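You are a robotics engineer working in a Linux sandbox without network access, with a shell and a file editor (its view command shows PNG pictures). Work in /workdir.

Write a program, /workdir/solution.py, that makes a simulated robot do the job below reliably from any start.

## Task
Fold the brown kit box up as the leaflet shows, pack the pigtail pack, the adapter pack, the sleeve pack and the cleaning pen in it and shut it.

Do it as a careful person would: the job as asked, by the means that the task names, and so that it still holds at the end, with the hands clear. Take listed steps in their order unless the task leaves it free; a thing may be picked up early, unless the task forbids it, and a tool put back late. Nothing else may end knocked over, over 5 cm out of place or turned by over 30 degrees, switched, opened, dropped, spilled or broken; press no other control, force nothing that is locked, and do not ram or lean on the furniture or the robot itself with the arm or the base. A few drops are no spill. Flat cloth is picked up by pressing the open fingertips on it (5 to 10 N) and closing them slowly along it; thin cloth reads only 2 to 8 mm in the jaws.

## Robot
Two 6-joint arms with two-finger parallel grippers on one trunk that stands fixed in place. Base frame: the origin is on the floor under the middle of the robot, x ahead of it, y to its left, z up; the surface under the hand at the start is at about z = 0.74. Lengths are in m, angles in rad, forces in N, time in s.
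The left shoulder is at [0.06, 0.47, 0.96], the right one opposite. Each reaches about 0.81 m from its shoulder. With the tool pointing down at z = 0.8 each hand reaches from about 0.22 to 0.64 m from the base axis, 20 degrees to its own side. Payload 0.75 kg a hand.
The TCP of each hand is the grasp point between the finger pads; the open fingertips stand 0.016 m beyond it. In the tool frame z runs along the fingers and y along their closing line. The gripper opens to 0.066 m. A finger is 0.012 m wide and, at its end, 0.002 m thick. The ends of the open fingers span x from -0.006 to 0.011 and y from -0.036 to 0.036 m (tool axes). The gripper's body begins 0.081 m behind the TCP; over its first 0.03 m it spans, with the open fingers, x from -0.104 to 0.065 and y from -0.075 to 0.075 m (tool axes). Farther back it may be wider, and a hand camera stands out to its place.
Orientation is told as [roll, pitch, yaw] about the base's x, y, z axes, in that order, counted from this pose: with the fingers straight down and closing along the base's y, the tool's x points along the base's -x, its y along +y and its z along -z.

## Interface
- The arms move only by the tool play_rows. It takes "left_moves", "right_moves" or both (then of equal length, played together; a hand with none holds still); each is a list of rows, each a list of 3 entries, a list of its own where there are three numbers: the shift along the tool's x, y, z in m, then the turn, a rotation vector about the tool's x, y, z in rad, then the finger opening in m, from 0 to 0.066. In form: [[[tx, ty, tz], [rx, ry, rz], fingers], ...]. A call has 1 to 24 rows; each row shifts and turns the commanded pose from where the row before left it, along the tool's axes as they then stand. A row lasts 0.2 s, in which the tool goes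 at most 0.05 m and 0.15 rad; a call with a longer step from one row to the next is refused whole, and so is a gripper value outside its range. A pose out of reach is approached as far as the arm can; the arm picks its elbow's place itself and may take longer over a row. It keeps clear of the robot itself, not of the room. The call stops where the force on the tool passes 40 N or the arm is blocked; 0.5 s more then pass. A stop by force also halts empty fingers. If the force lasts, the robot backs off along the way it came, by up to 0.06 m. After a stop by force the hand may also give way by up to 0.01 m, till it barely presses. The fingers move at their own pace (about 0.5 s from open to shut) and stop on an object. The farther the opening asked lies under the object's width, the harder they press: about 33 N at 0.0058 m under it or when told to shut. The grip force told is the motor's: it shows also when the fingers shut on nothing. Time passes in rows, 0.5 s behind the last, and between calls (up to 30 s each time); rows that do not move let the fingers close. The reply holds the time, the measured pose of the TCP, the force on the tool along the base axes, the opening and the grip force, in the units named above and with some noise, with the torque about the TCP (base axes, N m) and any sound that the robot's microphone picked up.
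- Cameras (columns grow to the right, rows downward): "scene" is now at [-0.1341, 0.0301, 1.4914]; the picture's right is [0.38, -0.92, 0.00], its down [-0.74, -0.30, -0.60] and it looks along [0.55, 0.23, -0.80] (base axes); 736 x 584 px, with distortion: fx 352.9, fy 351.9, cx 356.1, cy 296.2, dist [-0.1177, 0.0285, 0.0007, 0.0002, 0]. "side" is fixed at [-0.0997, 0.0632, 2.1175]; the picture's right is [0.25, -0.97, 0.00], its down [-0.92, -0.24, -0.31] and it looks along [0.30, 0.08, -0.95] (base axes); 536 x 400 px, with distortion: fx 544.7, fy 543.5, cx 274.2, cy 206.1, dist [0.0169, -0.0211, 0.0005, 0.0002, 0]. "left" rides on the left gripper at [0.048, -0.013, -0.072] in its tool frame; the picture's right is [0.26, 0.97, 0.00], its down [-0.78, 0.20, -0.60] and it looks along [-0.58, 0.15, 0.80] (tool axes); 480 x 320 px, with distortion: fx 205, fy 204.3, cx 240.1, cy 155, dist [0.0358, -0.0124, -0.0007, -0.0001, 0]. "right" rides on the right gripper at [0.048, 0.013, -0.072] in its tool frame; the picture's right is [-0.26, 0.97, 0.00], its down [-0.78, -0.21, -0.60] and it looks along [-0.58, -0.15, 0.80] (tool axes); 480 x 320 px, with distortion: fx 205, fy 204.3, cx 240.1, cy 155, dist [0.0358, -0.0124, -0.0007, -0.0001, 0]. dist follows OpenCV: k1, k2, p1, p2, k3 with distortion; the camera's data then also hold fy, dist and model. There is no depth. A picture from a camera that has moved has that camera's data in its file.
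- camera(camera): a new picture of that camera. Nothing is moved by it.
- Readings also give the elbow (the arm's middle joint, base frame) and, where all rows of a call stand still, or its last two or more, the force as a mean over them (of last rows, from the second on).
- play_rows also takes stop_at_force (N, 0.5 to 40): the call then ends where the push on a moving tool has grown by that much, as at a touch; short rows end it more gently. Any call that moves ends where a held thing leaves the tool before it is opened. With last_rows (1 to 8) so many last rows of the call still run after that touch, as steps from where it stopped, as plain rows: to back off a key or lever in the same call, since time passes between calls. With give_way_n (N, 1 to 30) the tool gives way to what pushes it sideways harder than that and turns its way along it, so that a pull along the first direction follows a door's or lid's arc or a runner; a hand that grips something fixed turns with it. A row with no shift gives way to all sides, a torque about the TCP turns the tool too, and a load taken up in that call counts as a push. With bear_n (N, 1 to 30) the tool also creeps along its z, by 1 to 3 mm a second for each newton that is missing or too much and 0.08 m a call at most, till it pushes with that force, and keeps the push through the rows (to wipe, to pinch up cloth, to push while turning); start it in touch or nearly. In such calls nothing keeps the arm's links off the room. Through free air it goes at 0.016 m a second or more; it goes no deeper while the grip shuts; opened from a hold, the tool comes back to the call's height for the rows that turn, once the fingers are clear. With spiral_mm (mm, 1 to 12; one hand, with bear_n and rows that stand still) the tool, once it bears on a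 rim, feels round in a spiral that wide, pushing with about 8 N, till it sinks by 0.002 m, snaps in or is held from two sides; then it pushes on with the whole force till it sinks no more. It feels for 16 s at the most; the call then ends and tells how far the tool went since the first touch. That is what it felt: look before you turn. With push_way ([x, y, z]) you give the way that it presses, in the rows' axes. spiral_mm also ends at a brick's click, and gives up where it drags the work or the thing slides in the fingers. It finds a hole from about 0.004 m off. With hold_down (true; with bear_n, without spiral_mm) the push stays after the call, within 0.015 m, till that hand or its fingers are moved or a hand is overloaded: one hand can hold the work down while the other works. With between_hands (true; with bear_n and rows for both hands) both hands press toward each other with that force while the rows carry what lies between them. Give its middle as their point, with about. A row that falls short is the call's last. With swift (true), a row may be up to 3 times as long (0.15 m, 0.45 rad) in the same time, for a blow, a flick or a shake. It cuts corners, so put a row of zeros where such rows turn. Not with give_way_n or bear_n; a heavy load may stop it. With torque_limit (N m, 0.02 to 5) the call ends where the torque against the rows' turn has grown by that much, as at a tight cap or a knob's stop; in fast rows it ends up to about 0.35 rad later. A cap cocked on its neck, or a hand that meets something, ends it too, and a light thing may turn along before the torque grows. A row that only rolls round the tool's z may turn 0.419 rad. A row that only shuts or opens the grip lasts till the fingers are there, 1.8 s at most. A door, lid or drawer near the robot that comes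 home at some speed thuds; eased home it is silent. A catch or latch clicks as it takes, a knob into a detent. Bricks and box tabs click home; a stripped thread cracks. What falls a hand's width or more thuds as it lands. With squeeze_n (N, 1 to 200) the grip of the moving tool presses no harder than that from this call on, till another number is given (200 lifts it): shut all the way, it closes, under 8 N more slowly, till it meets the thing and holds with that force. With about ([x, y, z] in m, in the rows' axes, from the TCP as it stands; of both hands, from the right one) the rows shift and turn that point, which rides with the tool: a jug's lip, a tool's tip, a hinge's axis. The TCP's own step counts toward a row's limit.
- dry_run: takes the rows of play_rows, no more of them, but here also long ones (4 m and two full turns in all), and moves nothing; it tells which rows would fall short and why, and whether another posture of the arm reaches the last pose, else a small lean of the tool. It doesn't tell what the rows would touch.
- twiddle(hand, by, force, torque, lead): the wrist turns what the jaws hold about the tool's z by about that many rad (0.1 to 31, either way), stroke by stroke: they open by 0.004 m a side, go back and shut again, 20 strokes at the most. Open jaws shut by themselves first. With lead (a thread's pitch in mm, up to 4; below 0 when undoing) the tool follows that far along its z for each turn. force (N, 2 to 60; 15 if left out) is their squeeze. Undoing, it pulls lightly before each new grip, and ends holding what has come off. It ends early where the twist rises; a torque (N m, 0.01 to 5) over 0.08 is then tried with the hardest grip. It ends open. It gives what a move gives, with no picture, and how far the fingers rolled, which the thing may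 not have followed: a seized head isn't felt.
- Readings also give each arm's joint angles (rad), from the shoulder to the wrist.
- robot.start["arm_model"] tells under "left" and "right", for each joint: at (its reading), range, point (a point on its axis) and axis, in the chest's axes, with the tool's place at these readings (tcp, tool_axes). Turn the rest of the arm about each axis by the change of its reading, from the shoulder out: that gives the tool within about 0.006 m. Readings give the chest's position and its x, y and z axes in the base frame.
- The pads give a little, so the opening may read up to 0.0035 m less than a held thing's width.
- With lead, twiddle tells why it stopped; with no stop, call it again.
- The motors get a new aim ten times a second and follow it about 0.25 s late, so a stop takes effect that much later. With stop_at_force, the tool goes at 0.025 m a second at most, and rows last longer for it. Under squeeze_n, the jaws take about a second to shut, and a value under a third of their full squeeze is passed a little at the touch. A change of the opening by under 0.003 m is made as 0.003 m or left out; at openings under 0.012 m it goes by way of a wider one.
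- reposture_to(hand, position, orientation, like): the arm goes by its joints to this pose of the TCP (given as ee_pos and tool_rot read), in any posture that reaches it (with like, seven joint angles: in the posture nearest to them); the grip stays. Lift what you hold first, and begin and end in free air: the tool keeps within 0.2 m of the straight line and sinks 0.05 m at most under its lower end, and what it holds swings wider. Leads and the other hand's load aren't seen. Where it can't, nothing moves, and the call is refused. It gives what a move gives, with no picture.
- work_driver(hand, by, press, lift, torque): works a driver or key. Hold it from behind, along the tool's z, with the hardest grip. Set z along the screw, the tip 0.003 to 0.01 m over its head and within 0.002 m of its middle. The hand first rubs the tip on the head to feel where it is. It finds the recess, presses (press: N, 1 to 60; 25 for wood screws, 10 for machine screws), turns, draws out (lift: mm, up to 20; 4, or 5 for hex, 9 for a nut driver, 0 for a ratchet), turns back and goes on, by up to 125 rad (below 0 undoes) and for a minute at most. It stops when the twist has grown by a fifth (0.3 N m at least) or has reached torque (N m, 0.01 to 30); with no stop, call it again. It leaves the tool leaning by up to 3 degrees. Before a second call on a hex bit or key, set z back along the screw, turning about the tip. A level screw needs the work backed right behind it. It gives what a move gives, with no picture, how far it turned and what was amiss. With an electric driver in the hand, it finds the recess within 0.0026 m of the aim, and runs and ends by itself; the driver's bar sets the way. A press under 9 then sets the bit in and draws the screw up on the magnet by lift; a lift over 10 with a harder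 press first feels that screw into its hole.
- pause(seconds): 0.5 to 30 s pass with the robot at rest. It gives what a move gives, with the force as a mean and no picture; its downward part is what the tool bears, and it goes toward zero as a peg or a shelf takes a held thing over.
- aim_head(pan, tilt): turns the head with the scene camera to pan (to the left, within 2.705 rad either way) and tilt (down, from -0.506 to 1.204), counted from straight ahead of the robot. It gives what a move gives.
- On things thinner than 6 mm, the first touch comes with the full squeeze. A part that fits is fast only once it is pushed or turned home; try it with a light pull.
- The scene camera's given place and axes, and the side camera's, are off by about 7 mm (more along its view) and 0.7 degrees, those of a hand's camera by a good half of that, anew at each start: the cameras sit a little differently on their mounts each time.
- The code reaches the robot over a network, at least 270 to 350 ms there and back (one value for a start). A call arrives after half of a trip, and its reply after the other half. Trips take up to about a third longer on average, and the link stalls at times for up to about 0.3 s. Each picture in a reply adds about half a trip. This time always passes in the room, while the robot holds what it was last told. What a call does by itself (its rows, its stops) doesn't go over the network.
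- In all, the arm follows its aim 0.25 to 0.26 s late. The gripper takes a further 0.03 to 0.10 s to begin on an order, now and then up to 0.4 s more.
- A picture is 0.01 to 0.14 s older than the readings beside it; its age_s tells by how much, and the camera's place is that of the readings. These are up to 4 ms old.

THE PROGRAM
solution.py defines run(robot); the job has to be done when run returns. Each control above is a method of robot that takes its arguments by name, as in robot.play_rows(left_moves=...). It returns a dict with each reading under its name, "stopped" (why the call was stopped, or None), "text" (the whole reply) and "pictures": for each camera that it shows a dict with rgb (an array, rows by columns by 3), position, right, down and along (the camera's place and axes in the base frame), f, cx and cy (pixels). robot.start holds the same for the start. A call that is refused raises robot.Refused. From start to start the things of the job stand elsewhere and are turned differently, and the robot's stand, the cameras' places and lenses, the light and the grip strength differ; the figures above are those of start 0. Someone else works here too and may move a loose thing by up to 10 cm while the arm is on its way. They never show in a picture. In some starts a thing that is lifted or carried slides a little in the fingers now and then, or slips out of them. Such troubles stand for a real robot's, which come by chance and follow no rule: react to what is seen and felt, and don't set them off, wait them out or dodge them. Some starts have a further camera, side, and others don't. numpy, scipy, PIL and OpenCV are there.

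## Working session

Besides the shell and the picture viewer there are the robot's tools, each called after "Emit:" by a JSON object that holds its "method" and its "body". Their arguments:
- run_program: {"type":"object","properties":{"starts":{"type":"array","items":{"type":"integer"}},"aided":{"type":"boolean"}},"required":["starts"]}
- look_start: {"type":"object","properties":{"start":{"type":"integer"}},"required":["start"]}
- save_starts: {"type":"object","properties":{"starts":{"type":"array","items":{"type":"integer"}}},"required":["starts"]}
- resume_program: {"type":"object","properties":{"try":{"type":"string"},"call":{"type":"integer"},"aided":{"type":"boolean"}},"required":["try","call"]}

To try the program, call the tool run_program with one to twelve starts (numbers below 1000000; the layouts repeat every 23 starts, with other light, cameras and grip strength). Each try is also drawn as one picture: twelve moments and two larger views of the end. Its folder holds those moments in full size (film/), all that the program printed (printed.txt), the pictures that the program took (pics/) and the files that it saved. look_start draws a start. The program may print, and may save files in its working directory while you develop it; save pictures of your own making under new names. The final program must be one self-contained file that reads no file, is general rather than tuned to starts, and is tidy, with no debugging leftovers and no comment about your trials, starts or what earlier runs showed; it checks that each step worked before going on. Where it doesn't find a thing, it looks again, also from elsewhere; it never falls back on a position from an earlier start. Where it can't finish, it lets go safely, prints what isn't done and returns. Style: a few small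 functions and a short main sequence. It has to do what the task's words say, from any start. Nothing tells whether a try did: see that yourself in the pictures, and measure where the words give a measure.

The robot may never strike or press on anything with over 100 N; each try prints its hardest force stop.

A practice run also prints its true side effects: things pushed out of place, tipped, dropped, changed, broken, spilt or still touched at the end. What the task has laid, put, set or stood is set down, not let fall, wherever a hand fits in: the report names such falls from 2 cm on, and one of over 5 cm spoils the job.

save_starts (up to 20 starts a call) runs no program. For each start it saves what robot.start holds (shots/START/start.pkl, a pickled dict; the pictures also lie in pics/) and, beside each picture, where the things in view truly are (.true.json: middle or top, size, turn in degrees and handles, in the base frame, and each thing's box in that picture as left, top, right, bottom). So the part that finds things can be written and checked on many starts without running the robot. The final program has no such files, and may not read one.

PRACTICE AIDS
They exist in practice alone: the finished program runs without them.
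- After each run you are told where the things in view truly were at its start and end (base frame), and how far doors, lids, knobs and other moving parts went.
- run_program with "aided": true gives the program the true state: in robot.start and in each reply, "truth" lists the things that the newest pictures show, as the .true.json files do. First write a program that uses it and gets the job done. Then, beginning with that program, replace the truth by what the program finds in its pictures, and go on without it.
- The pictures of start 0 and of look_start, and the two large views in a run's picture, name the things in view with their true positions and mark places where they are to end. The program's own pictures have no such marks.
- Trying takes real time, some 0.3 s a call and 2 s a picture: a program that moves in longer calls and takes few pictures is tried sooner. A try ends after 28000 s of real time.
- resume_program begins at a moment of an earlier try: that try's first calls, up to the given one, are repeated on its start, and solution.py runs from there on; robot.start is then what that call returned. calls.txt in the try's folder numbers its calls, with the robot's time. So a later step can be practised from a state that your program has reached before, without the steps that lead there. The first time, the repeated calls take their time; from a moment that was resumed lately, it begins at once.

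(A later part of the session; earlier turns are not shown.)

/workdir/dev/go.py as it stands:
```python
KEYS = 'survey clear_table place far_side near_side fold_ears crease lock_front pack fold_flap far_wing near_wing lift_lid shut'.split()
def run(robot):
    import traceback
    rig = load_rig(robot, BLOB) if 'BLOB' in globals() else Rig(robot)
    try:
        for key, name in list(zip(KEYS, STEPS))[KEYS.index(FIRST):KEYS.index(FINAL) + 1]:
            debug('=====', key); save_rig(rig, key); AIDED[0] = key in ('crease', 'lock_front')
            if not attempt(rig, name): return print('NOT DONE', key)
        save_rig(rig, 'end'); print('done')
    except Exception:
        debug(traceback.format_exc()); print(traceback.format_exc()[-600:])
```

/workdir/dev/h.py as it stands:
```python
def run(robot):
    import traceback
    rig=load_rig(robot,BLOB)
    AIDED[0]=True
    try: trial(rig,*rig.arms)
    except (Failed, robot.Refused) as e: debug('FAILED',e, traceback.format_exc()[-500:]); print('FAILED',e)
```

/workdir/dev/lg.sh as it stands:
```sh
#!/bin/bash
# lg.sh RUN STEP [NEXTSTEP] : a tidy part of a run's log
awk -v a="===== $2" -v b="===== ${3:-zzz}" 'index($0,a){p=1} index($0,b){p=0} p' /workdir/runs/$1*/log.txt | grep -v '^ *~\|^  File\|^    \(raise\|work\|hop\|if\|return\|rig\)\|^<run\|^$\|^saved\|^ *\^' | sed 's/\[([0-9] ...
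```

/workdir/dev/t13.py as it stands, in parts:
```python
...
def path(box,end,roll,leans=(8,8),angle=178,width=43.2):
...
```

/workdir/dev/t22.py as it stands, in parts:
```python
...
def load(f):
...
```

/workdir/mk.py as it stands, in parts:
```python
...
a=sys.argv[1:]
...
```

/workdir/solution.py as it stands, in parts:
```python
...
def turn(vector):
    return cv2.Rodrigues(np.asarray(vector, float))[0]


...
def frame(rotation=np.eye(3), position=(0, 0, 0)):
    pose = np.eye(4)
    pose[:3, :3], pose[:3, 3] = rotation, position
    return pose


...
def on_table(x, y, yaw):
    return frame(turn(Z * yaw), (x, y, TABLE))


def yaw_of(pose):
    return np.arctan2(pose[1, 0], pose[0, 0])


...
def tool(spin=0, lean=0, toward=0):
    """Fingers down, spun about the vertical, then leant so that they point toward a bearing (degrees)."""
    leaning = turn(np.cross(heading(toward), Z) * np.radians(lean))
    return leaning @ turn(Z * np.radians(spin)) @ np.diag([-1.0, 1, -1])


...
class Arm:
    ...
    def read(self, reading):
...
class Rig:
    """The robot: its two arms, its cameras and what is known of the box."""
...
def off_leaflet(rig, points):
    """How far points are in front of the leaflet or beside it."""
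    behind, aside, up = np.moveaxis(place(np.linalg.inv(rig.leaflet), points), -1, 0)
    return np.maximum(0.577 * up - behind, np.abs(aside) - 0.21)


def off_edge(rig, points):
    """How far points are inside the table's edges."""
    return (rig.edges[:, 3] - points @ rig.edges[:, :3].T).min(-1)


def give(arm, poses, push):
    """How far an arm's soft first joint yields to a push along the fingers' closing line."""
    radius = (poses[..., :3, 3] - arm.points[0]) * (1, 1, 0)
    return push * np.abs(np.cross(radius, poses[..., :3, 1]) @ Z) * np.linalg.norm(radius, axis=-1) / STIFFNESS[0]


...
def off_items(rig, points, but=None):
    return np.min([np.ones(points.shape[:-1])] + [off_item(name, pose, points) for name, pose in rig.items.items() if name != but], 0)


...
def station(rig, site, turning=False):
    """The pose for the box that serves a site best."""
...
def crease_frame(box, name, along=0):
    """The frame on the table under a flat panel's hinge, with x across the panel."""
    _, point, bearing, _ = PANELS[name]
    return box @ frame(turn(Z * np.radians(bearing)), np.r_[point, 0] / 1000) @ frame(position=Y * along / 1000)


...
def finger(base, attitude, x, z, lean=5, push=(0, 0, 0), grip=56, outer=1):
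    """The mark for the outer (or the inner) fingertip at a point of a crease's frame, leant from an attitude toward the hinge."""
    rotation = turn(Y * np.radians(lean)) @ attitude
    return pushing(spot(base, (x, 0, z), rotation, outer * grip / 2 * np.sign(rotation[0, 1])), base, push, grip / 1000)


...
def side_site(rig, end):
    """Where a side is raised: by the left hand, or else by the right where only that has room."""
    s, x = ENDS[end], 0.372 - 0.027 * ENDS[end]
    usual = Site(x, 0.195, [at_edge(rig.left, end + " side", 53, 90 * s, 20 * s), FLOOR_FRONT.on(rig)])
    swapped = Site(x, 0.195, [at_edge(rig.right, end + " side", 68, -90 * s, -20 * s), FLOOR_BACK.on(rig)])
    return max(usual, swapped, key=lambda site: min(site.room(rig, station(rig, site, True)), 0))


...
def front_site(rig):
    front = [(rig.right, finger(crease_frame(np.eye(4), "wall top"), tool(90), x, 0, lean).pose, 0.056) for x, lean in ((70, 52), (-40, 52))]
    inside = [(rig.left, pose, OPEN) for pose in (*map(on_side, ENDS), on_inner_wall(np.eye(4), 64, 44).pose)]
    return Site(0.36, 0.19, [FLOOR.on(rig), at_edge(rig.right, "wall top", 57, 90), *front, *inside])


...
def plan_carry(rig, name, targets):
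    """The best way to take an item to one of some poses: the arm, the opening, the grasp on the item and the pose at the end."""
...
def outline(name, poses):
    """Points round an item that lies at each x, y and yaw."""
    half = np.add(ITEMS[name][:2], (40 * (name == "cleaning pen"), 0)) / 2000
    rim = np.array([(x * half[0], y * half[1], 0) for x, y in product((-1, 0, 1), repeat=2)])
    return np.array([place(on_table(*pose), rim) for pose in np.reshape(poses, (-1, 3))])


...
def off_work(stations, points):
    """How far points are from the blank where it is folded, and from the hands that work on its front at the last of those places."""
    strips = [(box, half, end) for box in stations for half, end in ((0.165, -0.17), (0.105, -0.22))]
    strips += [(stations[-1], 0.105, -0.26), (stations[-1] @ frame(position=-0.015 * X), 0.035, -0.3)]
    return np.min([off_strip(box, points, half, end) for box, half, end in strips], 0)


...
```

```bash
cd /workdir; cat src/58_room.py; W=170 dev/lg.sh 132_start395 clear_table place | grep -v "^station\|lag\|pressed" | head -70
```

```text
# ---------------------------------------------------------------- room to work in

def off_leaflet(rig, points):
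    """How far points are in front of the leaflet or beside it."""
    behind, aside, up = np.moveaxis(place(np.linalg.inv(rig.leaflet), points), -1, 0)
    return np.maximum(0.577 * up - behind, np.abs(aside) - 0.21)


def off_edge(rig, points):
    """How far points are inside the table's edges."""
    return (rig.edges[:, 3] - points @ rig.edges[:, :3].T).min(-1)


def give(arm, poses, push):
    """How far an arm's soft first joint yields to a push along the fingers' closing line."""
    radius = (poses[..., :3, 3] - arm.points[0]) * (1, 1, 0)
    return push * np.abs(np.cross(radius, poses[..., :3, 1]) @ Z) * np.linalg.norm(radius, axis=-1) / STIFFNESS[0]


def room(rig, arm, poses, grip=OPEN, push=0):
    """For tool poses, the least margin to the arm's reach and give, the robot's platform, the leaflet and the table's edge."""
    points = hand_points(poses, grip)
    sunk = 0 if grip else 0.06  # shut fingers are there to press, and for that the command lies lower
    platform = (points[..., ::2] - PLATFORM - (0.005, sunk)).max(-1)
    wrist = poses[..., :3, 3] - 0.2 * poses[..., :3, 2] - arm.points[1]
    reach = 0.594 + np.minimum(wrist[..., 2], 0) / 3 - np.linalg.norm(wrist, axis=-1)
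    return np.min([reach, 0.065 - give(arm, poses, push), platform.min(-1),
                   off_leaflet(rig, points).min(-1) - 0.005, off_edge(rig, points[..., 0, :]) + 0.01], 0)


def reaching(rig, arm, points, *wanted):
    """A wanted attitude, or else the most upright one, in which the shut fingertips reach some points from above; or None."""
    for rotation in (*wanted, *(tool(spin, lean, spin) for lean in (0, 15, -15, 25, -30, 35, 45, 55) for spin in (0, 25, -25, 50, -50))):
        poses = np.array([tip_at(point + up * Z, rotation) for point in points for up in (0, 0.08)])
        if room(rig, arm, poses, 0).min() > 0 and all(arm.posture(pose) is not None for pose in poses):
            return rotation
    return None


def off_item(name, pose, points):
    """How far points are from an item, seen from above."""
    length, width, _ = ITEMS[name]
    local = np.abs(place(np.linalg.inv(on_table(*pose)), points)[..., :2])
    return (local - (length / 2000 + 0.02 * (name == "cleaning pen"), width / 2000)).max(-1)


def off_items(rig, points, but=None):
    return np.min([np.ones(points.shape[:-1])] + [off_item(name, pose, points) for name, pose in rig.items.items() if name != but], 0)


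class Site(NamedTuple):
    """Near where the box is to lie, and what has to be reached there: each an arm, its pose on the box, its opening and maybe its push."""
    x: float
    y: float
    hands: list

    def room(self, rig, boxes):
        return np.min([room(rig, arm, boxes @ pose, *rest) for arm, pose, *rest in self.hands], 0)


def misfit(rig, site, boxes):
    """How far poses of the box are from a site; much more where the hands lack room, the floor is off the table or the card meets something."""
    card = np.vstack([place(pose, SLABS[name][0][:len(PANELS[name][3])]) for name, pose in panel_poses(np.eye(4), rig.folds).items()])
    points = card @ np.swapaxes(boxes[:, :3, :3], 1, 2) + boxes[:, None, :3, 3]
    platform = np.where(card[:, 2] > 0.015, points[..., 0] - PLATFORM[0], 1)
    clear = np.minimum(np.minimum(platform, off_leaflet(rig, points)).min(1), off_edge(rig, points[:, :4]).min(1) + 0.015)
    distance = np.linalg.norm(boxes[:, :2, 3] - (site.x, site.y), axis=1)
    return distance + 12 * np.maximum(0.003 - clear, 0) + 6 * np.maximum(0.008 - site.room(rig, boxes), 0)


def station(rig, site, turning=False):
    """The pose for the box that serves a site best."""
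    shifts = np.array(list(product(np.arange(-0.08, 0.101, 0.005), np.arange(-0.22, 0.061, 0.01), [0])))
    found = []
    for yaw in np.radians(np.arange(-20, 36, 5)) if turning else [yaw_of(rig.box)]:
        boxes = np.tile(on_table(site.x, site.y, yaw), (len(shifts), 1, 1))
        boxes[:, :3, 3] += shifts
        cost = misfit(rig, site, boxes) + 0.15 * (abs(yaw) + abs(yaw - yaw_of(rig.box)) / 2) + 0.6 * max(yaw - np.pi / 6, 0)
        found.append((cost.min(), boxes[cost.argmin()]))
    best = min(found, key=lambda choice: choice[0])[1]
    debug("station", site.x, site.y, best[:2, 3], np.degrees(yaw_of(best)).round(), round(float(site.room(rig, best)), 3))
    return best


def off_site(rig, site, turning=False):
    """How much better the box could lie for a site, counted at most as the way that it would have to go."""
    best = station(rig, site, turning)
    (now, then), way = misfit(rig, site, np.array([rig.box, best])), between(rig.box, best)
    return min(now - then, np.linalg.norm(way[3:]) + 0.3 * abs(way[2]))
===== clear_table
   cle [(0.71, array([ 0.444, -0.157, -1.252]))]
   ada [(0.77, array([ 0.544, -0.001,  0.025]))]
   pig [(0.73, array([ 0.597,  0.163, -0.414])), (0.7, array([ 0.594,  0.163, -0.374]))]
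   sle [(0.47, array([ 0.567, -0.154, -1.112])), (0.19, array([ 0.475, -0.293, -0.673]))]
items {'cle': array([ 0.444, -0.157, -1.252]), 'ada': array([ 0.544, -0.001,  0.025]), 'pig': array([ 0.597,  0.163, -0.414]), 'sle': array([ 0.567, -0.154, -1.112])}
   spots cleaning pen [(array([ 0.545, -0.255,  0.785]), np.float64(-0.001)), (array([ 0.59 , -0.21 ,  0.785]), np.float64(-0.003))]
   spots adapter pack [(array([ 0.545, -0.24 ,  0.785]), np.float64(-0.011)), (array([0.62 , 0.24 , 0.785]), np.float64(0.0))]
   spots sleeve pack [(array([ 0.605, -0.18 ,  0.785]), np.float64(0.003)), (array([ 0.59 , -0.15 ,  0.785]), np.float64(0.001))]
blocking [(np.float64(-0.099), 'cleaning pen'), (np.float64(-0.075), 'adapter pack'), (np.float64(-0.015), 'sleeve pack')] [('cleaning pen', array([ 0.545, -0.255])), ('a
   cle [(0.8, array([ 0.448, -0.162, -1.252]))]
   ada []
   pig [(0.37, array([ 0.596,  0.162, -0.374])), (0.04, array([ 0.56 , -0.162, -1.112]))]
   sle [(0.63, array([ 0.564, -0.155, -1.132])), (0.0, array([ 0.406, -0.062,  0.702]))]
  78 at item  [ 0 17  5] [  0 -21   5] F [ 2 -2  4] w38.1 
  82 gripped  [0 7 3] [  0 -10   3] F [-1  1  5] w17.4 
located [0.269 0.1  ] 32.8 {}  [0.272 0.097 32]
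  89 put  [  43 -455    7] [  39 -438    8] F [1 1 4] w17.4 
   cle [(0.66, array([ 0.546, -0.247,  0.773]))]
   ada [(0.77, array([ 0.544, -0.001,  0.025]))]
   pig [(0.73, array([ 0.596,  0.163, -0.394])), (0.7, array([ 0.594,  0.163, -0.414]))]
   sle [(0.47, array([ 0.566, -0.153, -1.112])), (0.27, array([ 0.502, -0.291,  0.793]))]
items {'cle': array([ 0.546, -0.247,  0.773]), 'ada': array([ 0.544, -0.001,  0.025]), 'pig': array([ 0.596,  0.163, -0.394]), 'sle': array([ 0.566, -0.153, -1.112])}
   spots adapter pack [(array([0.62 , 0.24 , 0.785]), np.float64(0.0)), (array([0.62 , 0.24 , 2.356]), np.float64(-0.004))]
   spots sleeve pack [(array([ 0.59 , -0.165,  0.   ]), np.float64(0.0)), (array([ 0.59 , -0.165,  2.356]), np.float64(-0.001))]
blocking [(np.float64(-0.075), 'adapter pack'), (np.float64(-0.016), 'sleeve pack')] [('adapter pack', array([0.62, 0.24])), ('sleeve pack', array([ 0.59 , -0.165]))]
 111 drawn  [ 191 -179   24] F [-12  -7  10] w0.0 
   cle [(0.65, array([ 0.546, -0.247,  0.753]))]
   ada [(0.73, array([0.53 , 0.055, 0.045]))]
   pig [(0.73, array([ 0.596,  0.164, -0.414])), (0.73, array([ 0.596,  0.163, -0.414]))]
   sle [(0.47, array([ 0.566, -0.153, -1.112])), (0.28, array([ 0.502, -0.291,  0.813]))]
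items {'cle': array([ 0.546, -0.247,  0.753]), 'ada': array([0.53 , 0.055, 0.045]), 'pig': array([ 0.596,  0.164, -0.414]), 'sle': array([ 0.566, -0.153, -1.112])}
   spots adapter pack [(array([0.62 , 0.24 , 0.785]), np.float64(0.0)), (array([0.62 , 0.24 , 2.356]), np.float64(-0.004))]
   spots sleeve pack [(array([ 0.59 , -0.165,  0.   ]), np.float64(0.0)), (array([ 0.59 , -0.165,  2.356]), np.float64(-0.001))]
blocking [(np.float64(-0.069), 'adapter pack'), (np.float64(-0.016), 'sleeve pack')] [('adapter pack', array([0.62, 0.24])), ('sleeve pack', array([ 0.59 , -0.165]))]
 133 drawn  [ 215 -124   25] F [  2 -12   4] w0.0 
   cle [(0.66, array([ 0.546, -0.247,  0.753]))]
   ada [(0.61, array([0.519, 0.113, 0.045])), (0.0, array([ 0.577,  0.171, -0.214]))]
   pig [(0.7, array([ 0.595,  0.164, -0.414]))]
   sle [(0.47, array([ 0.566, -0.153, -1.112])), (0.27, array([ 0.502, -0.29 ,  0.793]))]
items {'cle': array([ 0.546, -0.247,  0.753]), 'ada': array([0.519, 0.113, 0.045]), 'pig': array([ 0.595,  0.164, -0.414]), 'sle': array([ 0.566, -0.153, -1.112])}
   spots adapter pack [(array([0.62 , 0.24 , 0.785]), np.float64(-0.0)), (array([0.62 , 0.24 , 2.356]), np.float64(-0.004))]
   spots sleeve pack [(array([ 0.59 , -0.165,  0.   ]), np.float64(0.0)), (array([ 0.59 , -0.165,  2.356]), np.float64(-0.001))]
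blocking [(np.float64(-0.05), 'adapter pack'), (np.float64(-0.016), 'sleeve pack')] [('adapter pack', array([0.62, 0.24])), ('sleeve pack', array([ 0.59 , -0.165]))]
 154 drawn  [205 -70  23] F [  4 -12   3] w0.0 
   cle [(0.65, array([ 0.546, -0.247,  0.753]))]
   ada [(0.67, array([0.482, 0.155, 0.025])), (0.0, array([0.576, 0.165, 1.331]))]
   pig [(0.7, array([ 0.596,  0.163, -0.414]))]
   sle [(0.47, array([ 0.566, -0.153, -1.112])), (0.27, array([ 0.502, -0.291,  0.813]))]
items {'cle': array([ 0.546, -0.247,  0.753]), 'ada': array([0.482, 0.155, 0.025]), 'pig': array([ 0.596,  0.163, -0.414]), 'sle': array([ 0.566, -0.153, -1.112])}
   spots adapter pack [(array([0.62 , 0.24 , 0.785]), np.float64(0.0)), (array([0.62 , 0.24 , 2.356]), np.float64(-0.004))]
   spots sleeve pack [(array([ 0.59 , -0.165,  0.   ]), np.float64(0.0)), (array([ 0.59 , -0.165,  2.356]), np.float64(-0.001))]
blocking [(np.float64(-0.061), 'adapter pack'), (np.float64(-0.015), 'sleeve pack')] [('adapter pack', array([0.62, 0.24])), ('sleeve pack', array([ 0.59 , -0.165]))]
   cle [(0.56, array([ 0.546, -0.242,  0.893])), (0.0, array([ 0.56 , -0.161, -1.092]))]
   ada []
   pig [(0.31, array([ 0.657, -0.229, -0.733]))]
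   sle [(0.7, array([ 0.565, -0.155, -1.112])), (0.26, array([ 0.684, -0.095,  0.753]))]
 173 at item  [  1 -25   2] [ 1 28 10] F [ 1 -9  4] w54.2 
 176 gripped  [  1 -15   2] [ 1 19  7] F [ 1 -5  4] w34.4 
located [0.269 0.1  ] 32.8 {}  [0.272 0.097 32]
 184 put  [ 116 -412    5] [ 134 -384    5] F [-7  1  4] w33.2 
   cle [(0.65, array([ 0.546, -0.247,  0.753]))]
   ada [(0.67, array([0.482, 0.155, 0.005])), (0.0, array([ 0.576,  0.168, -1.371]))]
   pig [(0.7, array([ 0.595,  0.164, -0.394])), (0.31, array([0.537, 0.163, 0.214]))]
   sle [(0.54, array([ 0.591, -0.165, -0.025])), (0.27, array([ 0.502, -0.291,  0.813]))]
items {'cle': array([ 0.546, -0.247,  0.753]), 'ada': array([0.482, 0.155, 0.005]), 'pig': array([ 0.595,  0.164, -0.394]), 'sle': array([ 0.591, -0.165, -0.025])}
   spots adapter pack [(array([0.62 , 0.24 , 0.785]), np.float64(0.0)), (array([0.62 , 0.24 , 2.356]), np.float64(-0.004))]
blocking [(np.float64(-0.06), 'adapter pack')] [('adapter pack', array([0.62, 0.24]))]
 206 drawn  [ 204 -122   23] F [-3 13  8] w0.0 
   cle [(0.65, array([ 0.546, -0.247,  0.753]))]
```

```bash
cd /workdir; W=170 dev/lg.sh 132_start395 clear_table place | grep -v "^station\|lag\|pressed" | tail -n +71 | grep "items\|drawn\|put\|gripped\|STOP\|fail\|Fail\|again" | head -40; cat src/70_pack.py
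```

```text
items {'cle': array([ 0.546, -0.247,  0.753]), 'ada': array([0.508, 0.106, 0.045]), 'pig': array([ 0.596,  0.163, -0.414]), 'sle': array([ 0.591, -0.165, -0.025])}
 227 drawn  [226 -71  23] F [  3 -11   3] w0.0 
items {'cle': array([ 0.546, -0.247,  0.753]), 'ada': array([0.498, 0.164, 0.025]), 'pig': array([ 0.597,  0.163, -0.414]), 'sle': array([ 0.591, -0.165, -0.025])}
 248 drawn  [ 182 -116   16] F [-3 12  2] w0.0 
items {'cle': array([ 0.546, -0.247,  0.753]), 'ada': array([0.488, 0.126, 0.115]), 'pig': array([ 0.595,  0.164, -0.414]), 'sle': array([ 0.591, -0.165, -0.025])}


# ---------------------------------------------------------------- packing

SLOTS = {"pigtail pack": (-36, -30), "adapter pack": (-38, 51), "sleeve pack": (44, -32), "cleaning pen": (8, 28)}


def sight_items(rig, names, arm=None):
    """How well each of some items fits on the table beside the box in a new picture, and its pose."""
    view = rig.look(arm)
    plan = Plan(view, clutter(rig, view))
    return plan.find(names, off_edge(rig, plan.grid) > -0.03)


def loose(rig):
    return [name for name in ITEMS if name not in rig.packed]


def find_items(rig):
    """Look for the loose items with the head, and from several places with a hand for those that the head doesn't see."""
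    for arm in rig.arms:
        aside(rig, arm)
    found = sight_items(rig, loose(rig))
    hidden = [name for name, (score, _) in found.items() if score < 0.3]
    for x, y, spin in ((0.27, -0.15, 180), (0.27, -0.28, 150), (0.27, 0, -170), (0.4, -0.15, 180), (0.4, -0.3, 150)):
        if any(found[name][0] < 0.45 for name in hidden):
            rig.go(rig.right, frame(tool(spin, 15, spin + 180), (x, y, 0.96)), wait=1)
            closer = sight_items(rig, loose(rig), rig.right)
            found.update({name: closer[name] for name in hidden if closer[name][0] > found[name][0]})
    rig.items = {name: pose for name, (score, pose) in found.items() if score > 0.15}
    debug('items', {n[:3]: p.round(3) for n, p in rig.items.items()})


def off_walls(rig, pose):
    """How far the edges of fingers that reach into the tray are from its front wall and its back ears."""
    tip, *edges = place(np.linalg.solve(rig.box, pose), [(0, 0, TIP), (-0.023, 0, -0.033), (0.023, 0, -0.033)])
    return 0.078 - max(abs(y) for _, y, _ in edges) if np.abs(tip).max() < 0.09 else 1


def plan_carry(rig, name, targets):
    """The best way to take an item to one of some poses: the arm, the opening, the grasp on the item and the pose at the end."""
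    item, ways = on_table(*rig.items[name]), []
    choices = product(rig.arms, targets, (0, 180), (20, -20, 0, 27, -27), (0, 9, -9), (0, 0.015, -0.015), (0.02, 0.01))
    for arm, target, spin, lean, tilt, along, gap in choices:
        grip = min(ITEMS[name][1] / 1000 + gap, OPEN)
        grasp = tip_at((along, 0, 0.006), tool(spin, lean))
        tilted = hinge(X, Z * 0.006, np.radians(tilt)) @ grasp
        fingers = place(item, [(along + x, s * (grip / 2 + 0.01), 0) for s in (-1, 1) for x in (-0.008, 0.008)])
        margin = min(room(rig, arm, np.array([item @ tilted, target @ grasp]), grip).min(), off_items(rig, fingers, name).min() + 0.006,
                     off_walls(rig, target @ grasp))
        if margin > 0:
            cost = (abs(between(item, target)[2]) / 1000 - min(margin, 0.01) + abs(tilt) / 3000 + abs(along) / 5 + abs(lean) / 30000
                    - gap / 5 + 0.002 * (arm is rig.left))
            ways.append((cost, arm, grip, tilted, target @ grasp))
    for _, arm, grip, grasp, end in sorted(ways, key=lambda way: way[0]):
        if all(map(arm.at_ease, (raised(backed(item @ grasp, 0.075), 110), item @ grasp, raised(end, 85), end))):
            return arm, grip, grasp, end
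    return None


def holds(arm, name):
    return -0.006 < arm.width - ITEMS[name][1] / 1000 < 0.004


def draw_nearer(rig, name, targets):
    """Press on an item that no grasp reaches, by its near edge if need be, and draw it a little toward the hand on its targets' side."""
    def cost(way):
        end = middle + way
        return np.linalg.norm(end[:2] - goal) - min(off_items(rig, end, name), 0.04) / 2 - 3 * min(off_edge(rig, end), 0.07)

    middle = np.r_[rig.items[name][:2], TABLE + ITEMS[name][2] / 1000 + 0.002]
    goal = (0.5, 0.13) if all(target[1, 3] > 0.16 for target in targets) else (0.38, -0.13)
    way = min((0.05 * heading(bearing) for bearing in range(0, 360, 15)), key=cost)
    tops = middle + np.outer((0, 0.2, 0.4, 0.6), way)
    for top, arm in product(tops[off_item(name, rig.items[name], tops) < -0.007], (rig.right, rig.left)):
        rotation, lead = reaching(rig, arm, (top, top + way)), 7 * (0.4 * unit(way) - Z)
        if rotation is not None:
            aside(rig, other(rig, arm))
            hop(rig, arm, tip_at(top + 0.015 * Z, rotation), 0)
            press(rig, arm, tip_at(top, rotation), 7)
            rig.move({arm: [Mark(tip_at(top, rotation), lead), Mark(tip_at(top + way, rotation), lead)]}, 0.008, wait=1)
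            snap(rig, 'drawn', arm)
            return aside(rig, arm)
    raise Failed(f"the {name} is out of reach")


def pick(rig, name, targets):
    """Grip an item after a close look, or else draw it nearer; gives the arm and the pose in which it sets the item on a target, or None."""
    for _ in range(3):
        way, before = plan_carry(rig, name, targets), rig.items[name]
        if way is None:
            return draw_nearer(rig, name, targets)
        arm, grip, grasp, end = way
        aside(rig, other(rig, arm))
        hop(rig, arm, backed(on_table(*before) @ grasp, 0.075), grip, 110)
        score, rig.items[name] = sight_items(rig, loose(rig), arm)[name]
        if score < 0.15:
            return None
        moved = between(on_table(*before), on_table(*rig.items[name]))
        rig.items[name][2] = before[2] + (moved[2] + np.pi / 2) % np.pi - np.pi / 2
        start = on_table(*rig.items[name]) @ grasp
        as_planned = np.linalg.norm(moved[3:]) < 0.015 and abs(rig.items[name][2] - before[2]) < 0.25
        if as_planned and room(rig, arm, start, grip) > -0.002 and arm.posture(start) is not None:
            if rig.move({arm: [backed(start, 0.03), start]}, 0.015, wait=1):
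                snap(rig, 'at item', arm, on_table(*rig.items[name]))
                set_grip(rig, arm, 0, 12)
                snap(rig, 'gripped', arm, on_table(*rig.items[name]))
                if holds(arm, name):
                    return arm, end
            return release(rig, arm, grip)


def carry(rig, name, targets):
    """Pick an item up and set it down at one of some poses, or back if the box is moved meanwhile. Tells whether it is in the tray."""
    picked = pick(rig, name, targets)
    if picked is None:
        return False
    (arm, end), start = picked, picked[0].goal
    over = rig.move({arm: [raised(start, 85), raised(end, 85)]}, 0.025)
    if holds(arm, name):
        way = [raised(end, 25), end] if over and locate(rig) < 0.012 else [raised(start, 85), raised(start, 25), start]
        rig.move({arm: way}, 0.012, wait=1)
    snap(rig, 'put', arm)
    inside = np.abs(between(rig.box, arm.pose)[3:5]).max() < 0.085
    release(rig, arm, ITEMS[name][1] / 1000 + 0.008)
    return inside


def slots(rig, name):
    return [rig.box @ frame(turn(Z * yaw), np.r_[SLOTS[name], 3] / 1000) for yaw in (np.pi / 2, -np.pi / 2)]


def outline(name, poses):
    """Points round an item that lies at each x, y and yaw."""
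    half = np.add(ITEMS[name][:2], (40 * (name == "cleaning pen"), 0)) / 2000
    rim = np.array([(x * half[0], y * half[1], 0) for x, y in product((-1, 0, 1), repeat=2)])
    return np.array([place(on_table(*pose), rim) for pose in np.reshape(poses, (-1, 3))])


def off_strip(box, points, half, end):
    """How far points are from a strip along the box that ends at some y."""
    x, y, _ = np.moveaxis(place(np.linalg.inv(box), points), -1, 0)
    return np.maximum(np.abs(x) - half, end - y)


def off_work(stations, points):
    """How far points are from the blank where it is folded, and from the hands that work on its front at the last of those places."""
    strips = [(box, half, end) for box in stations for half, end in ((0.165, -0.17), (0.105, -0.22))]
    strips += [(stations[-1], 0.105, -0.26), (stations[-1] @ frame(position=-0.015 * X), 0.035, -0.3)]
    return np.min([off_strip(box, points, half, end) for box, half, end in strips], 0)


def free_spots(rig, name, stations, least):
    """Some poses on the table for an item that are out of the way by at least some margin."""
    poses = np.array(list(product(np.arange(0.26, 0.63, 0.015), np.arange(-0.3, 0.25, 0.015), np.arange(4) * np.pi / 4)))
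    points = outline(name, poses)
    margin = np.min([off_work(stations, points) - 0.005, off_work([rig.box], points) + 0.045, off_items(rig, points, name) - 0.02,
                     off_leaflet(rig, points) - 0.03, off_edge(rig, points) - 0.015], 0).min(1)
    margin = np.minimum(margin, 0.62 - np.min([np.linalg.norm(poses[:, :2] - arm.points[1, :2], axis=1) for arm in rig.arms], 0))
    cost = np.linalg.norm(poses[:, :2] - (0.38, -0.13), axis=1) / 20 - np.minimum(margin, 0.012)
    debug('   spots', name, [(poses[k].round(3), margin[k].round(3)) for k in np.argsort(cost)[:2]])
    return [on_table(*poses[k]) @ frame(turn(Z * half)) for k in np.argsort(cost)[:4] if margin[k] > least for half in (0, np.pi)]


def clear_table(rig):
    """Move the items that lie where the blank is to be folded."""
    stations = [station(rig, site, True) for site in (side_site(rig, "far"), side_site(rig, "near"), front_site(rig))]
    find_items(rig)
    tried = []
    for _ in range(8):
        blocking = sorted((off_work(stations, outline(name, pose)).min(), name) for name, pose in rig.items.items())
        moves = [(name, spots) for gap, name in blocking if gap < 0 and (spots := free_spots(rig, name, stations, max(gap, -0.012)))]
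        debug('blocking', [(round(g, 3), n) for g, n in blocking if g < 0], [(n, s[0][:2, 3]) for n, s in moves])
        if not moves:
            break
        name, spots = min(moves, key=lambda move: tried.count(move[0]) > 2)
        tried.append(name)
        carry(rig, name, spots)
        find_items(rig)
    aside(rig, rig.right)


def place_tray(rig):
    """Slide the tray to where the right hand reaches into it."""
    site = Site(0.34, 0.07, [(rig.right, spot(np.eye(4), (0, 51, 9), tool(90, 20, 90)), OPEN)])
    locate(rig)
    if off_site(rig, site) > 0.02:
        aside(rig, rig.right)
        bring(rig, site, rear_hold(rig, site), WALL_TOP)
        rig.items = {}


def pack_one(rig):
    """Put the item that lies nearest in the tray."""
    place_tray(rig)
    if not rig.items:
        find_items(rig)
    require(rig.items, "not found: " + ", ".join(loose(rig)))
    name = max(rig.items, key=lambda name: rig.items[name][1])
    if carry(rig, name, slots(rig, name)):
        rig.packed.add(name)
        del rig.items[name]
    else:
        rig.items = {}


def pack(rig):
    """Put the items in, and look that none is left on the table."""
    rig.items = {}
    for _ in range(14):
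        if loose(rig):
            pack_one(rig)
    aside(rig, rig.right)
    things(rig)
    if not loose(rig):
        rig.packed -= {name for name, (score, _) in sight_items(rig, ITEMS).items() if score > 0.3}
    require(not loose(rig), "not packed: " + ", ".join(loose(rig)))
```

```bash
cd /workdir; ls shots | head -30 | tr '\n' ' '; echo; sed -n 1,60p dev/fake.py; W=170 dev/lg.sh 132_start395 survey clear_table | tail -8; grep -n "ITEMS = " -A2 src/55_items.py
```

```text
0 1 10 11 12 13 14 15 16 17 18 19 2 20 21 22 3 4 5 6 7 8 9 
#!/usr/bin/env python3
"""fake.py layouts...: plan the whole job without a robot; tells the closest approach to joint limits, the other hand, the platform and the leaflet"""
import sys,os,json,time,numpy as np
sys.path.insert(0,'/workdir/dev'); import u
os.makedirs('/tmp/fake',exist_ok=True); os.chdir('/tmp/fake')
G={'__name__':'s'}; exec(compile(open('/workdir/solution.py').read(),'solution.py','exec'),G)
V='-v' in sys.argv; rows=[0]; seen={}
def balls(arm,q,g):
    pose,axes,pts=arm.chain(q+arm.offset); h=g*500; s=1 if arm.name=='right' else -1
    B=[(0,k*(h+y),z,r) for k in(-1,1) for y,z,r in((2,14,3),(6,-2,7),(10,-18,11),(15,-36,16),(18,-58,20))]
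    B+=[(x,y,-97,17) for y in(-60,-30,0,30,60) for x in(-12,12)]+[(-83,y,z,20) for y in(-5,5) for z in(-98,-108)]+[(-50,0,-110,15),(53,13*s,-78,14),(35,13*s,-95,10)]+[(0,0,z,34) for z in(-130,-165,-200)]
    B=np.array(B)/1000; P=G['place'](pose,B[:,:3]); w=G['place'](pose,(0,0,-.2))
    F=np.array([w+(pts[2]-w)*t for t in np.linspace(0,1,8)])
    return np.vstack([P,F]),np.r_[B[:,3],[.035]*8]
def where():
    f=sys._getframe(2); o=[]
    while f.f_code.co_name not in('run','<module>'): o.append(f.f_code.co_name+(':%d'%f.f_lineno if V else '')); f=f.f_back
    return '<'.join(n for n in o if n.split(':')[0] not in('go','work'))
def move(self,paths,step=0.035,wait=0,**o):
    plans={a:a.plan(m,step) for a,m in paths.items()}; n=max(map(len,plans.values())); worst=gap=plat=leaf=sing=9
    for k in range(n):
        for arm,plan in plans.items():
            arm.sq=o.get("squeeze_n",getattr(arm,"sq",200)); q,p,g=plan[min(k,len(plan)-1)]
            arm.row(q,p,g); c=arm.solve(arm.command,q)
            worst=min(worst,-1 if c is None else (np.ptp(arm.limits,axis=1)/2-np.abs(c-arm.limits.mean(1))).min())
            sing=min(sing,9 if c is None else abs(c[4]))
            arm.q=arm.aim; arm.grip_force=5; arm.width=.056 if arm.grip==0 and getattr(arm,"sq",200)<10 else arm.grip
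        if k%2 and k<n-1: continue
        (A,ra),(B,rb)=S=[balls(a,a.aim,a.width) for a in self.arms]
        gap=min(gap,(np.linalg.norm(A[:,None]-B,axis=2)-ra[:,None]-rb).min())
        for P,r in S:
            plat=min(plat,(np.hypot(np.maximum(P[:,0]-.16,0),np.maximum(P[:,2]-.83,0))-r).min())
            if self.leaflet is not None: leaf=min(leaf,(np.maximum(G['off_leaflet'](self,P)*.866,P[:,2]-1.0)-r).min())
    for tag,v,lim in(('LIMIT',worst,.005),('GAP',gap,float(os.environ.get('GAP',.008))),('PLATFORM',plat,.003),('LEAFLET',leaf,.003),('WRIST',sing,.3)):
        if v<lim: k=(tag,'+'.join(a.name[0] for a in plans),where()); seen[k]=min(seen.get(k,9),round(v,3))
    rows[0]+=n+wait+4; self.reply=dict(stopped=None,time_s=0,text=''); self.heard='click'
    return True
G['Rig'].move=move; G['Arm'].grip_force=5
for n in ('save_rig','snap','things','check'): G[n]=lambda *a,**k:None
G['locate']=lambda rig,*g,**k:(g and rig.folds.update(g[-1] if 'wall top' in g[0] else g[0])) or 0
G['holds']=G['require']=G['ear_is_in']=lambda *a:True
G['Rig'].look=lambda *a:None
G['debug']=lambda *a:print(*a) if a[0] in('FAILED',) or V or a[0]=='station' and a[-1]<.004 else None
lay=json.load(open('/workdir/dev/lay.json')); leaf=json.load(open('/workdir/dev/leaf.json'))
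G['sight_items']=lambda rig,names,arm=None:{n:(1,p.copy()) for n,p in world.items() if n not in rig.packed}
carry,press=G['carry'],G['press']
def carry2(rig,name,targets):
    way=G['plan_carry'](rig,name,targets); ok=carry(rig,name,targets)
    if way is None: return ok
    p=way[3]@np.linalg.inv(way[2]); world[name]=np.r_[p[:2,3],G['yaw_of'](p)]; told.append(name[:3]+way[0].name[0].upper()); return ok
G['carry']=carry2
draw=G['draw_nearer']
def draw2(rig,name,target):
    G['snap']=lambda rig,tag,arm,*a:tag=='drawn' and world[name].__setitem__(slice(0,2),G['place'](arm.goal,(0,0,.017))[:2]); draw(rig,name,target); G['snap']=lambda *a:None; told.append('draw-'+name[:3])
G['draw_nearer']=draw2
for s in [a for a in sys.argv[1:] if a.isdigit()]:
    class Robot:
        start=u.start(int(s)); Refused=KeyError
        def __getattr__(s,n): return lambda **k:{}
    rig=G['Rig'](Robot()); L=lay[s]; b=L['brown kit box']; rig.box=G['on_table'](b[0],b[1],np.radians(b[2])); rig.leaflet=G['on_table'](*leaf[s]); rig.edges=np.array(json.load(open('/workdir/dev/edge.json'))[s])
located [0.267 0.082] 31.4 {}  [0.272 0.097 32]
calibration [247, 145, 163, 143, 141, 117, 145, 195, 172, 241, 204, 180, 127] rms 0.63 2.9
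calibration [248, 145, 162, 143, 141, 117, 144, 194, 172, 241, 204, 181, 127] rms 0.64 2.9
calibration [248, 145, 161, 143, 141, 117, 145, 195, 172, 241, 204, 180, 127] rms 0.64 2.9
[ 0.0086 -0.0122 -0.0143 -0.0064  0.0027  0.0284] [[-0.004  -0.0069  0.0004 -0.0117  0.0408  0.0009 -0.0047  0.0026 -0.0062 -0.0016  0.0058 -0.0016]
 [ 0.0111  0.0105 -0.0134 -0.0094  0.0065 -0.0059  0.0039  0.0001 -0.     -0.0012 -0.0012 -0.0013]]
located [0.269 0.1  ] 32.8 {}  [0.272 0.097 32]
leaflet [0.365 0.345 0.96 ] 10.0
63:ITEMS = {"cleaning pen": (62, 18, 18), "adapter pack": (60, 42, 22), "pigtail pack": (75, 48, 20), "sleeve pack": (70, 34, 18)}
64-CELL = 0.002
65-
```

Emit:
{"method": "look_start", "body": {"start": 4}}

```text
time_s: 0.0
left_ee_pos: [0.3914, 0.1425, 0.9785]
left_tool_rot: [0.012, 0.01, -0.004]
left_force: [0.1, -0.1, -0.5]
left_ft_torque: [-0.01, -0.03, 0.02]
left_grip_width: 0.066
left_grip_force: 0.0
left_joint angles: [0.78, 0.4, 0.0, 1.288, -0.002, 1.471, 0.775]
left_elbow: [0.1821, 0.3499, 1.2129]
right_ee_pos: [0.3228, -0.1422, 1.0252]
right_tool_rot: [-0.012, 0.007, 0.004]
right_force: [-0.9, 0.3, 1.1]
right_ft_torque: [0.01, 0.0, 0.01]
right_grip_width: 0.066
right_grip_force: 0.0
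right_joint angles: [0.895, 0.22, 0.0, 1.401, -0.002, 1.536, 0.89]
right_elbow: [0.137, -0.3739, 1.2401]
chest position: [-0.0, -0.0001, 0.96]
chest axes: [[1.0, 0.0002, 0.0], [-0.0002, 1.0, 0.0], [0.0, 0.0, 1.0]]
head pan, tilt: [-0.052, 1.15]
pictures: runs/133_start4/pics/000_scene.png, runs/133_start4/pics/000_right.png, runs/133_start4/pics/000_left.png, runs/133_start4/pics/000_side.png
```

View /workdir/runs/133_start4/pics/000_scene.png

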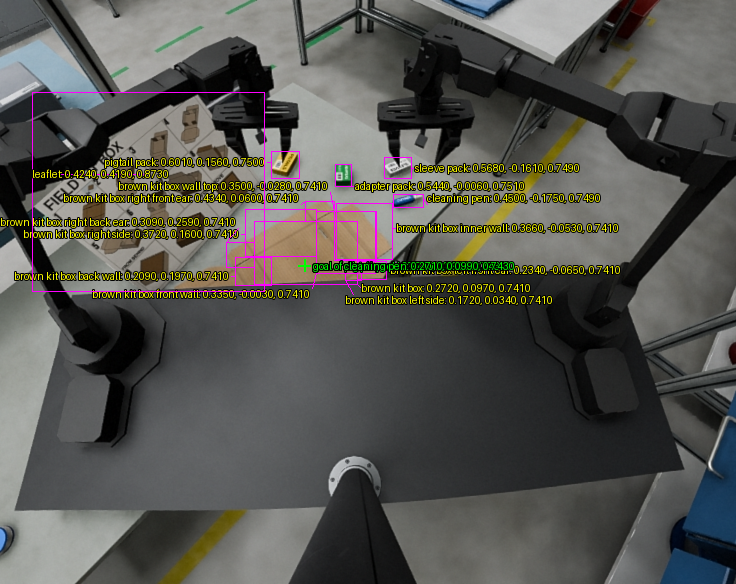

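```bash
cd /workdir; sed -n 60,90p dev/fake.py; python3 -c "
import json
for f in ('lay','leaf','edge'): print(f, json.load(open('dev/%s.json'%f))['4'])"; ls runs | grep -E "start(395|418|441|464|372|349|326|303|280|257|234)$" | tr '\n' ' '
```

```text
    rig=G['Rig'](Robot()); L=lay[s]; b=L['brown kit box']; rig.box=G['on_table'](b[0],b[1],np.radians(b[2])); rig.leaflet=G['on_table'](*leaf[s]); rig.edges=np.array(json.load(open('/workdir/dev/edge.json'))[s])
    world={n:np.array([p[0],p[1],np.radians(p[2])]) for n,p in L.items() if 'box' not in n}; rows[0]=0; seen={}; told=[]; t=time.time()
    G['park'](rig); seen={}
    try:
        for name,step in list(G['STEPS'].items())[1:]: step(rig)
    except G['Failed'] as e:
        print('FAILED',name,e,rig.box[:2,3],np.degrees(G['yaw_of'](rig.box)))
        if V: import traceback; traceback.print_exc(file=sys.stdout)
    print('layout',s,'about %d s'%(rows[0]*.2),*told,'(%.0f s)'%(time.time()-t))
    for k,v in seen.items(): print('   ',v,*k)
lay {'brown kit box': [0.272, 0.097, 32.0], 'pigtail pack': [0.601, 0.156, 158.0], 'adapter pack': [0.544, -0.006, 178.0], 'sleeve pack': [0.568, -0.161, 116.0], 'cleaning pen': [0.45, -0.175, -73.0]}
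leaf [0.38, 0.345, 0.96]
edge [[-0.754709580222772, -0.6560590289905073, 0.0, -0.15417507224403879], [-0.737277336810124, -0.6755902076156604, 0.0, -0.14187697107946892], [-0.7193398003386512, -0.6946583704589971, 0.0, -0.13338979761928357], [-0.7193398003386512, -0.6946583704589971, 0.0, -0.12938979761928357], [-0.7193398003386512, -0.6946583704589971, 0.0, -0.12538979761928357], [-0.7193398003386512, -0.6946583704589971, 0.0, -0.11738979761928356], [-0.7193398003386512, -0.6946583704589971, 0.0, -0.11338979761928356], [-0.7009092642998509, -0.7132504491541816, 0.0, -0.1207193685482282], [-0.7009092642998509, -0.7132504491541816, 0.0, -0.1167193685482282], [-0.7009092642998509, -0.7132504491541816, 0.0, -0.1127193685482282], [-0.7009092642998509, -0.7132504491541816, 0.0, -0.1087193685482282], [-0.7009092642998509, -0.7132504491541816, 0.0, -0.10471936854822819], [-0.7009092642998509, -0.7132504491541816, 0.0, -0.10071936854822819], [-0.6819983600624984, -0.7313537016191706, 0.0, -0.1078716261452907], [-0.6819983600624984, -0.7313537016191706, 0.0, -0.10387162614529069], [-0.6819983600624984, -0.7313537016191706, 0.0, -0.09987162614529069], [-0.6819983600624984, -0.7313537016191706, 0.0, -0.09187162614529068], [-0.6819983600624984, -0.7313537016191706, 0.0, -0.08787162614529068], [-0.6626200482157376, -0.7489557207890021, 0.0, -0.09485263421115961], [-0.6626200482157376, -0.7489557207890021, 0.0, -0.0908526342111596], [-0.6626200482157376, -0.7489557207890021, 0.0, -0.0788526342111596], [-0.6626200482157376, -0.7489557207890021, 0.0, -0.07485263421115959], [-0.6427876096865394, -0.766044443118978, 0.0, -0.08166857391239751], [-0.6427876096865394, -0.766044443118978, 0.0, -0.07766857391239751], [-0.6427876096865394, -0.766044443118978, 0.0, -0.0656685739123975], [-0.6427876096865394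, -0.766044443118978, 0.0, -0.061668573912397495], [-0.6225146366376194, -0.782608156852414, 0.0, -0.06832573954517934], [0.5735764363510462, -0.8191520442889918, 0.0, 0.7118597054818894], [0.5735764363510462, -0.8191520442889918, 0.0, 0.7198597054818894], [0.5948227867513414, -0.8038568606172173, 0.0, 0.7200184134664246], [0.5948227867513414, -0.8038568606172173, 0.0, 0.7240184134664246], [0.6156614753256583, -0.788010753606722, 0.0, 0.7279783573171129], [0.6156614753256583, -0.788010753606722, 0.0, 0.7319783573171129], [0.636078220277764, -0.77162458338772, 0.0, 0.7357340816860473], [0.636078220277764, -0.77162458338772, 0.0, 0.7397340816860473], [0.6560590289905073, -0.754709580222772, 0.0, 0.739280271187152], [0.6560590289905073, -0.754709580222772, 0.0, 0.743280271187152], [0.6560590289905073, -0.754709580222772, 0.0, 0.747280271187152], [0.6755902076156602, -0.7372773368101241, 0.0, 0.7466117540390839], [0.6755902076156602, -0.7372773368101241, 0.0, 0.7506117540390839], [0.6755902076156602, -0.7372773368101241, 0.0, 0.7546117540390839], [0.6946583704589973, -0.7193398003386511, 0.0, 0.7537235056097118], [0.6946583704589973, -0.7193398003386511, 0.0, 0.7577235056097118], [0.7132504491541816, -0.7009092642998509, 0.0, 0.6006106518597489], [-0.0, -1.0, -0.0, 1.0]]
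123_start234 125_start234 126_start257 126_start280 127_start303 127_start326 127_start349 127_start372 129_start395 129_start418 129_start441 131_start464 132_start395 132_start441 132_start464 
```

```bash
cd /workdir; ./mk.py >/dev/null; cat > dev/t50.py <<'E'
import sys,json,numpy as np
sys.path.insert(0,'/workdir/dev'); import u
G={'__name__':'s'}; exec(compile(open('/workdir/solution.py').read(),'solution.py','exec'),G); G['debug']=lambda *a:None
globals().update(G)
class Robot:
    start=u.start(4); Refused=KeyError
rig=Rig(Robot()); rig.box=on_table(0.269,0.1,np.radians(32.8)); rig.leaflet=on_table(0.365,0.345,0.96); rig.edges=np.array(json.load(open('/workdir/dev/edge.json'))['4'])
rig.items={'cleaning pen':np.array([0.546,-0.247,0.753]),'adapter pack':np.array([0.544,-0.001,0.025]),'pigtail pack':np.array([0.596,0.163,-0.414]),'sleeve pack':np.array([0.566,-0.153,-1.112])}
stations=[station(rig,site,True) for site in (side_site(rig,"far"),side_site(rig,"near"),front_site(rig))]
print([(s[:2,3].round(3),np.degrees(yaw_of(s)).round()) for s in stations])
name='adapter pack'
poses=np.array(list(product(np.arange(0.26,0.70,0.015),np.arange(-0.3,0.3,0.015),np.arange(4)*np.pi/4)))
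points=outline(name,poses)
parts=np.array([off_work(stations,points)-0.005,off_work([rig.box],points)+0.045,off_items(rig,points,name)-0.02,off_leaflet(rig,points)-0.03,off_edge(rig,points)-0.015]).min(2)
reach=0.62-np.min([np.linalg.norm(poses[:,:2]-arm.points[1,:2],axis=1) for arm in rig.arms],0)
m=np.minimum(parts.min(0),reach)
for k in np.argsort(-m)[:14]:
    t=[on_table(*poses[k])@frame(turn(Z*h)) for h in (0,np.pi)]
    res=[]
    for at in ((0.544,-0.001,0.025),(0.5,0.13,0.045),(0.48,-0.04,0.03)):
        rig.items[name]=np.array(at); w=plan_carry(rig,name,t); res.append(w and w[0].name)
    print(poses[k].round(3),m[k].round(3),parts[:,k].round(3),reach[k].round(3),res)
print([a.points[1] for a in rig.arms])
for nm,site in (('usual',on_table(0.365,0.2,0)),('l4',on_table(0.373,-0.01,np.radians(23)))):
    p=finger(crease_frame(site,"wall top"),tool(90),38,42).pose
    print(nm,give(rig.right,p,7))
E
python3 dev/t50.py; W=170 dev/lg.sh 129_start395 clear_table place | grep "items\|drawn\|put" | cut -c1-170; W=170 dev/lg.sh 129_start418 clear_table place | grep "items\|drawn\|put" | cut -c1-170
```

```text
[(array([0.275, 0.105]), np.float64(30.0)), (array([ 0.434, -0.005]), np.float64(30.0)), (array([ 0.375, -0.01 ]), np.float64(20.0))]
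[0.635 0.255 0.785] 0.006 [0.1   0.238 0.02  0.007 0.29 ] 0.006 [None, None, None]
[0.65  0.285 0.785] 0.002 [0.128 0.267 0.054 0.002 0.3  ] 0.002 [None, None, None]
[0.635 0.24  0.785] 0.001 [0.092 0.23  0.007 0.016 0.28 ] 0.001 ['left', 'left', 'left']
[0.635 0.24  1.571] 0.001 [0.093 0.23  0.006 0.007 0.265] 0.001 [None, None, None]
[0.635 0.24  2.356] 0.001 [0.099 0.237 0.012 0.008 0.271] 0.001 [None, None, None]
[0.635 0.24  0.   ] 0.001 [0.09  0.227 0.011 0.005 0.265] 0.001 [None, None, None]
[0.62  0.24  0.785] 0.001 [0.079 0.217 0.001 0.003 0.29 ] 0.015 [None, None, None]
[0.635 0.255 2.356] -0.0 [ 0.106  0.245  0.025 -0.     0.281] 0.006 [None, None, None]
[0.635 0.255 1.571] -0.002 [ 0.101  0.238  0.02  -0.002  0.275] 0.006 [None, None, None]
[0.635 0.27  0.785] -0.002 [ 0.107  0.246  0.034 -0.002  0.301] 0.011 [None, None, None]
[0.65  0.27  1.571] -0.003 [0.121 0.258 0.04  0.002 0.275] -0.003 [None, None, None]
[0.65  0.27  0.785] -0.003 [0.12  0.259 0.04  0.011 0.29 ] -0.003 [None, None, None]
[0.65 0.27 0.  ] -0.003 [ 0.118  0.256  0.044 -0.     0.275] -0.003 [None, None, None]
[0.65  0.27  2.356] -0.003 [0.127 0.265 0.045 0.003 0.281] -0.003 [None, None, None]
[array([0.06  , 0.4699, 0.96  ]), array([ 0.06  , -0.4701,  0.96  ])]
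usual 0.0295630689967505
l4 0.0371720460106098
items {'cle': array([ 0.443, -0.156, -1.212]), 'ada': array([ 0.544, -0.001,  0.025]), 'pig': array([ 0.596,  0.162, -0.374]), 'sle': array([ 0.566, -0.154, -1.112])}
  88 put  [  44 -454    6] [  41 -437    6] F [2 0 3] w17.4 
items {'cle': array([ 0.545, -0.246,  0.793]), 'ada': array([ 0.543, -0.001,  0.025]), 'pig': array([ 0.596,  0.162, -0.394]), 'sle': array([ 0.566, -0.154, -1.112])}
 110 drawn  [ 122 -246   23] F [13  3  3] w0.0 
items {'cle': array([ 0.545, -0.246,  0.793]), 'ada': array([ 0.509, -0.041, -0.015]), 'pig': array([ 0.596,  0.162, -0.374]), 'sle': array([ 0.566, -0.154, -1.112])}
 132 drawn  [  71 -244   22] F [12  3  1] w0.0 
items {'cle': array([ 0.545, -0.246,  0.793]), 'ada': array([ 0.463, -0.065,  0.005]), 'pig': array([ 0.596,  0.162, -0.374]), 'sle': array([ 0.566, -0.154, -1.112])}
 153 drawn  [  19 -255   20] F [10  2  0] w0.0 
items {'cle': array([ 0.545, -0.246,  0.793]), 'ada': array([ 0.422, -0.104, -0.025]), 'pig': array([ 0.596,  0.162, -0.374]), 'sle': array([ 0.566, -0.154, -1.112])}
 174 drawn  [ -39 -251   20] F [ 8  2 -2] w0.0 
items {'cle': array([ 0.545, -0.246,  0.793]), 'ada': array([ 0.374, -0.132, -0.015]), 'pig': array([ 0.596,  0.163, -0.394]), 'sle': array([ 0.566, -0.154, -1.112])}
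 194 drawn  [  14 -275   20] F [-11  -1   5] w0.0 
items {'cle': array([ 0.545, -0.246,  0.793]), 'ada': array([ 0.412, -0.125,  0.005]), 'pig': array([ 0.596,  0.163, -0.374]), 'sle': array([ 0.566, -0.154, -1.112])}
 214 drawn  [ -56 -249   20] F [ 9  2 -2] w0.0 
items {'cle': array([ 0.544, -0.246,  0.773]), 'ada': array([ 0.357, -0.138,  0.025]), 'pig': array([ 0.596,  0.162, -0.374]), 'sle': array([ 0.566, -0.154, -1.112])}
 235 drawn  [  -4 -271   20] F [-8 -1  1] w0.0 
items {'cle': array([ 0.545, -0.246,  0.793]), 'ada': array([ 0.382, -0.131,  0.025]), 'pig': array([ 0.596,  0.163, -0.394]), 'sle': array([ 0.566, -0.154, -1.112])}
items {'cle': array([ 0.445, -0.156, -1.232]), 'ada': array([ 0.547, -0.001,  0.045]), 'pig': array([ 0.599,  0.163, -0.414]), 'sle': array([ 0.569, -0.153, -1.092])}
  90 put  [  40 -454    4] [  36 -437    4] F [-3  1  3] w17.4 
items {'cle': array([ 0.546, -0.247,  0.773]), 'ada': array([ 0.547, -0.001,  0.045]), 'pig': array([ 0.599,  0.163, -0.394]), 'sle': array([ 0.569, -0.153, -1.092])}
 121 put  [ 237 -171    6] [ 259 -136    6] F [0 1 3] w40.8 
items {'cle': array([ 0.546, -0.247,  0.793]), 'ada': array([ 0.573,  0.105, -0.035]), 'pig': array([ 0.599,  0.164, -0.424]), 'sle': array([ 0.569, -0.153, -1.112])}
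 152 put  [360 -95   6] [351 -55   6] F [-3  4  5] w40.8 
items {'cle': array([ 0.546, -0.248,  0.793]), 'ada': array([0.62 , 0.235, 0.673]), 'pig': array([ 0.599,  0.164, -0.394]), 'sle': array([ 0.569, -0.153, -1.092])}
 182 put  [ 120 -371   10] [ 148 -389   10] F [-9  1  5] w33.8 
items {'cle': array([ 0.546, -0.247,  0.793]), 'ada': array([0.62 , 0.235, 0.673]), 'pig': array([ 0.599,  0.164, -0.374]), 'sle': array([ 0.59 , -0.141, -1.571])}
```

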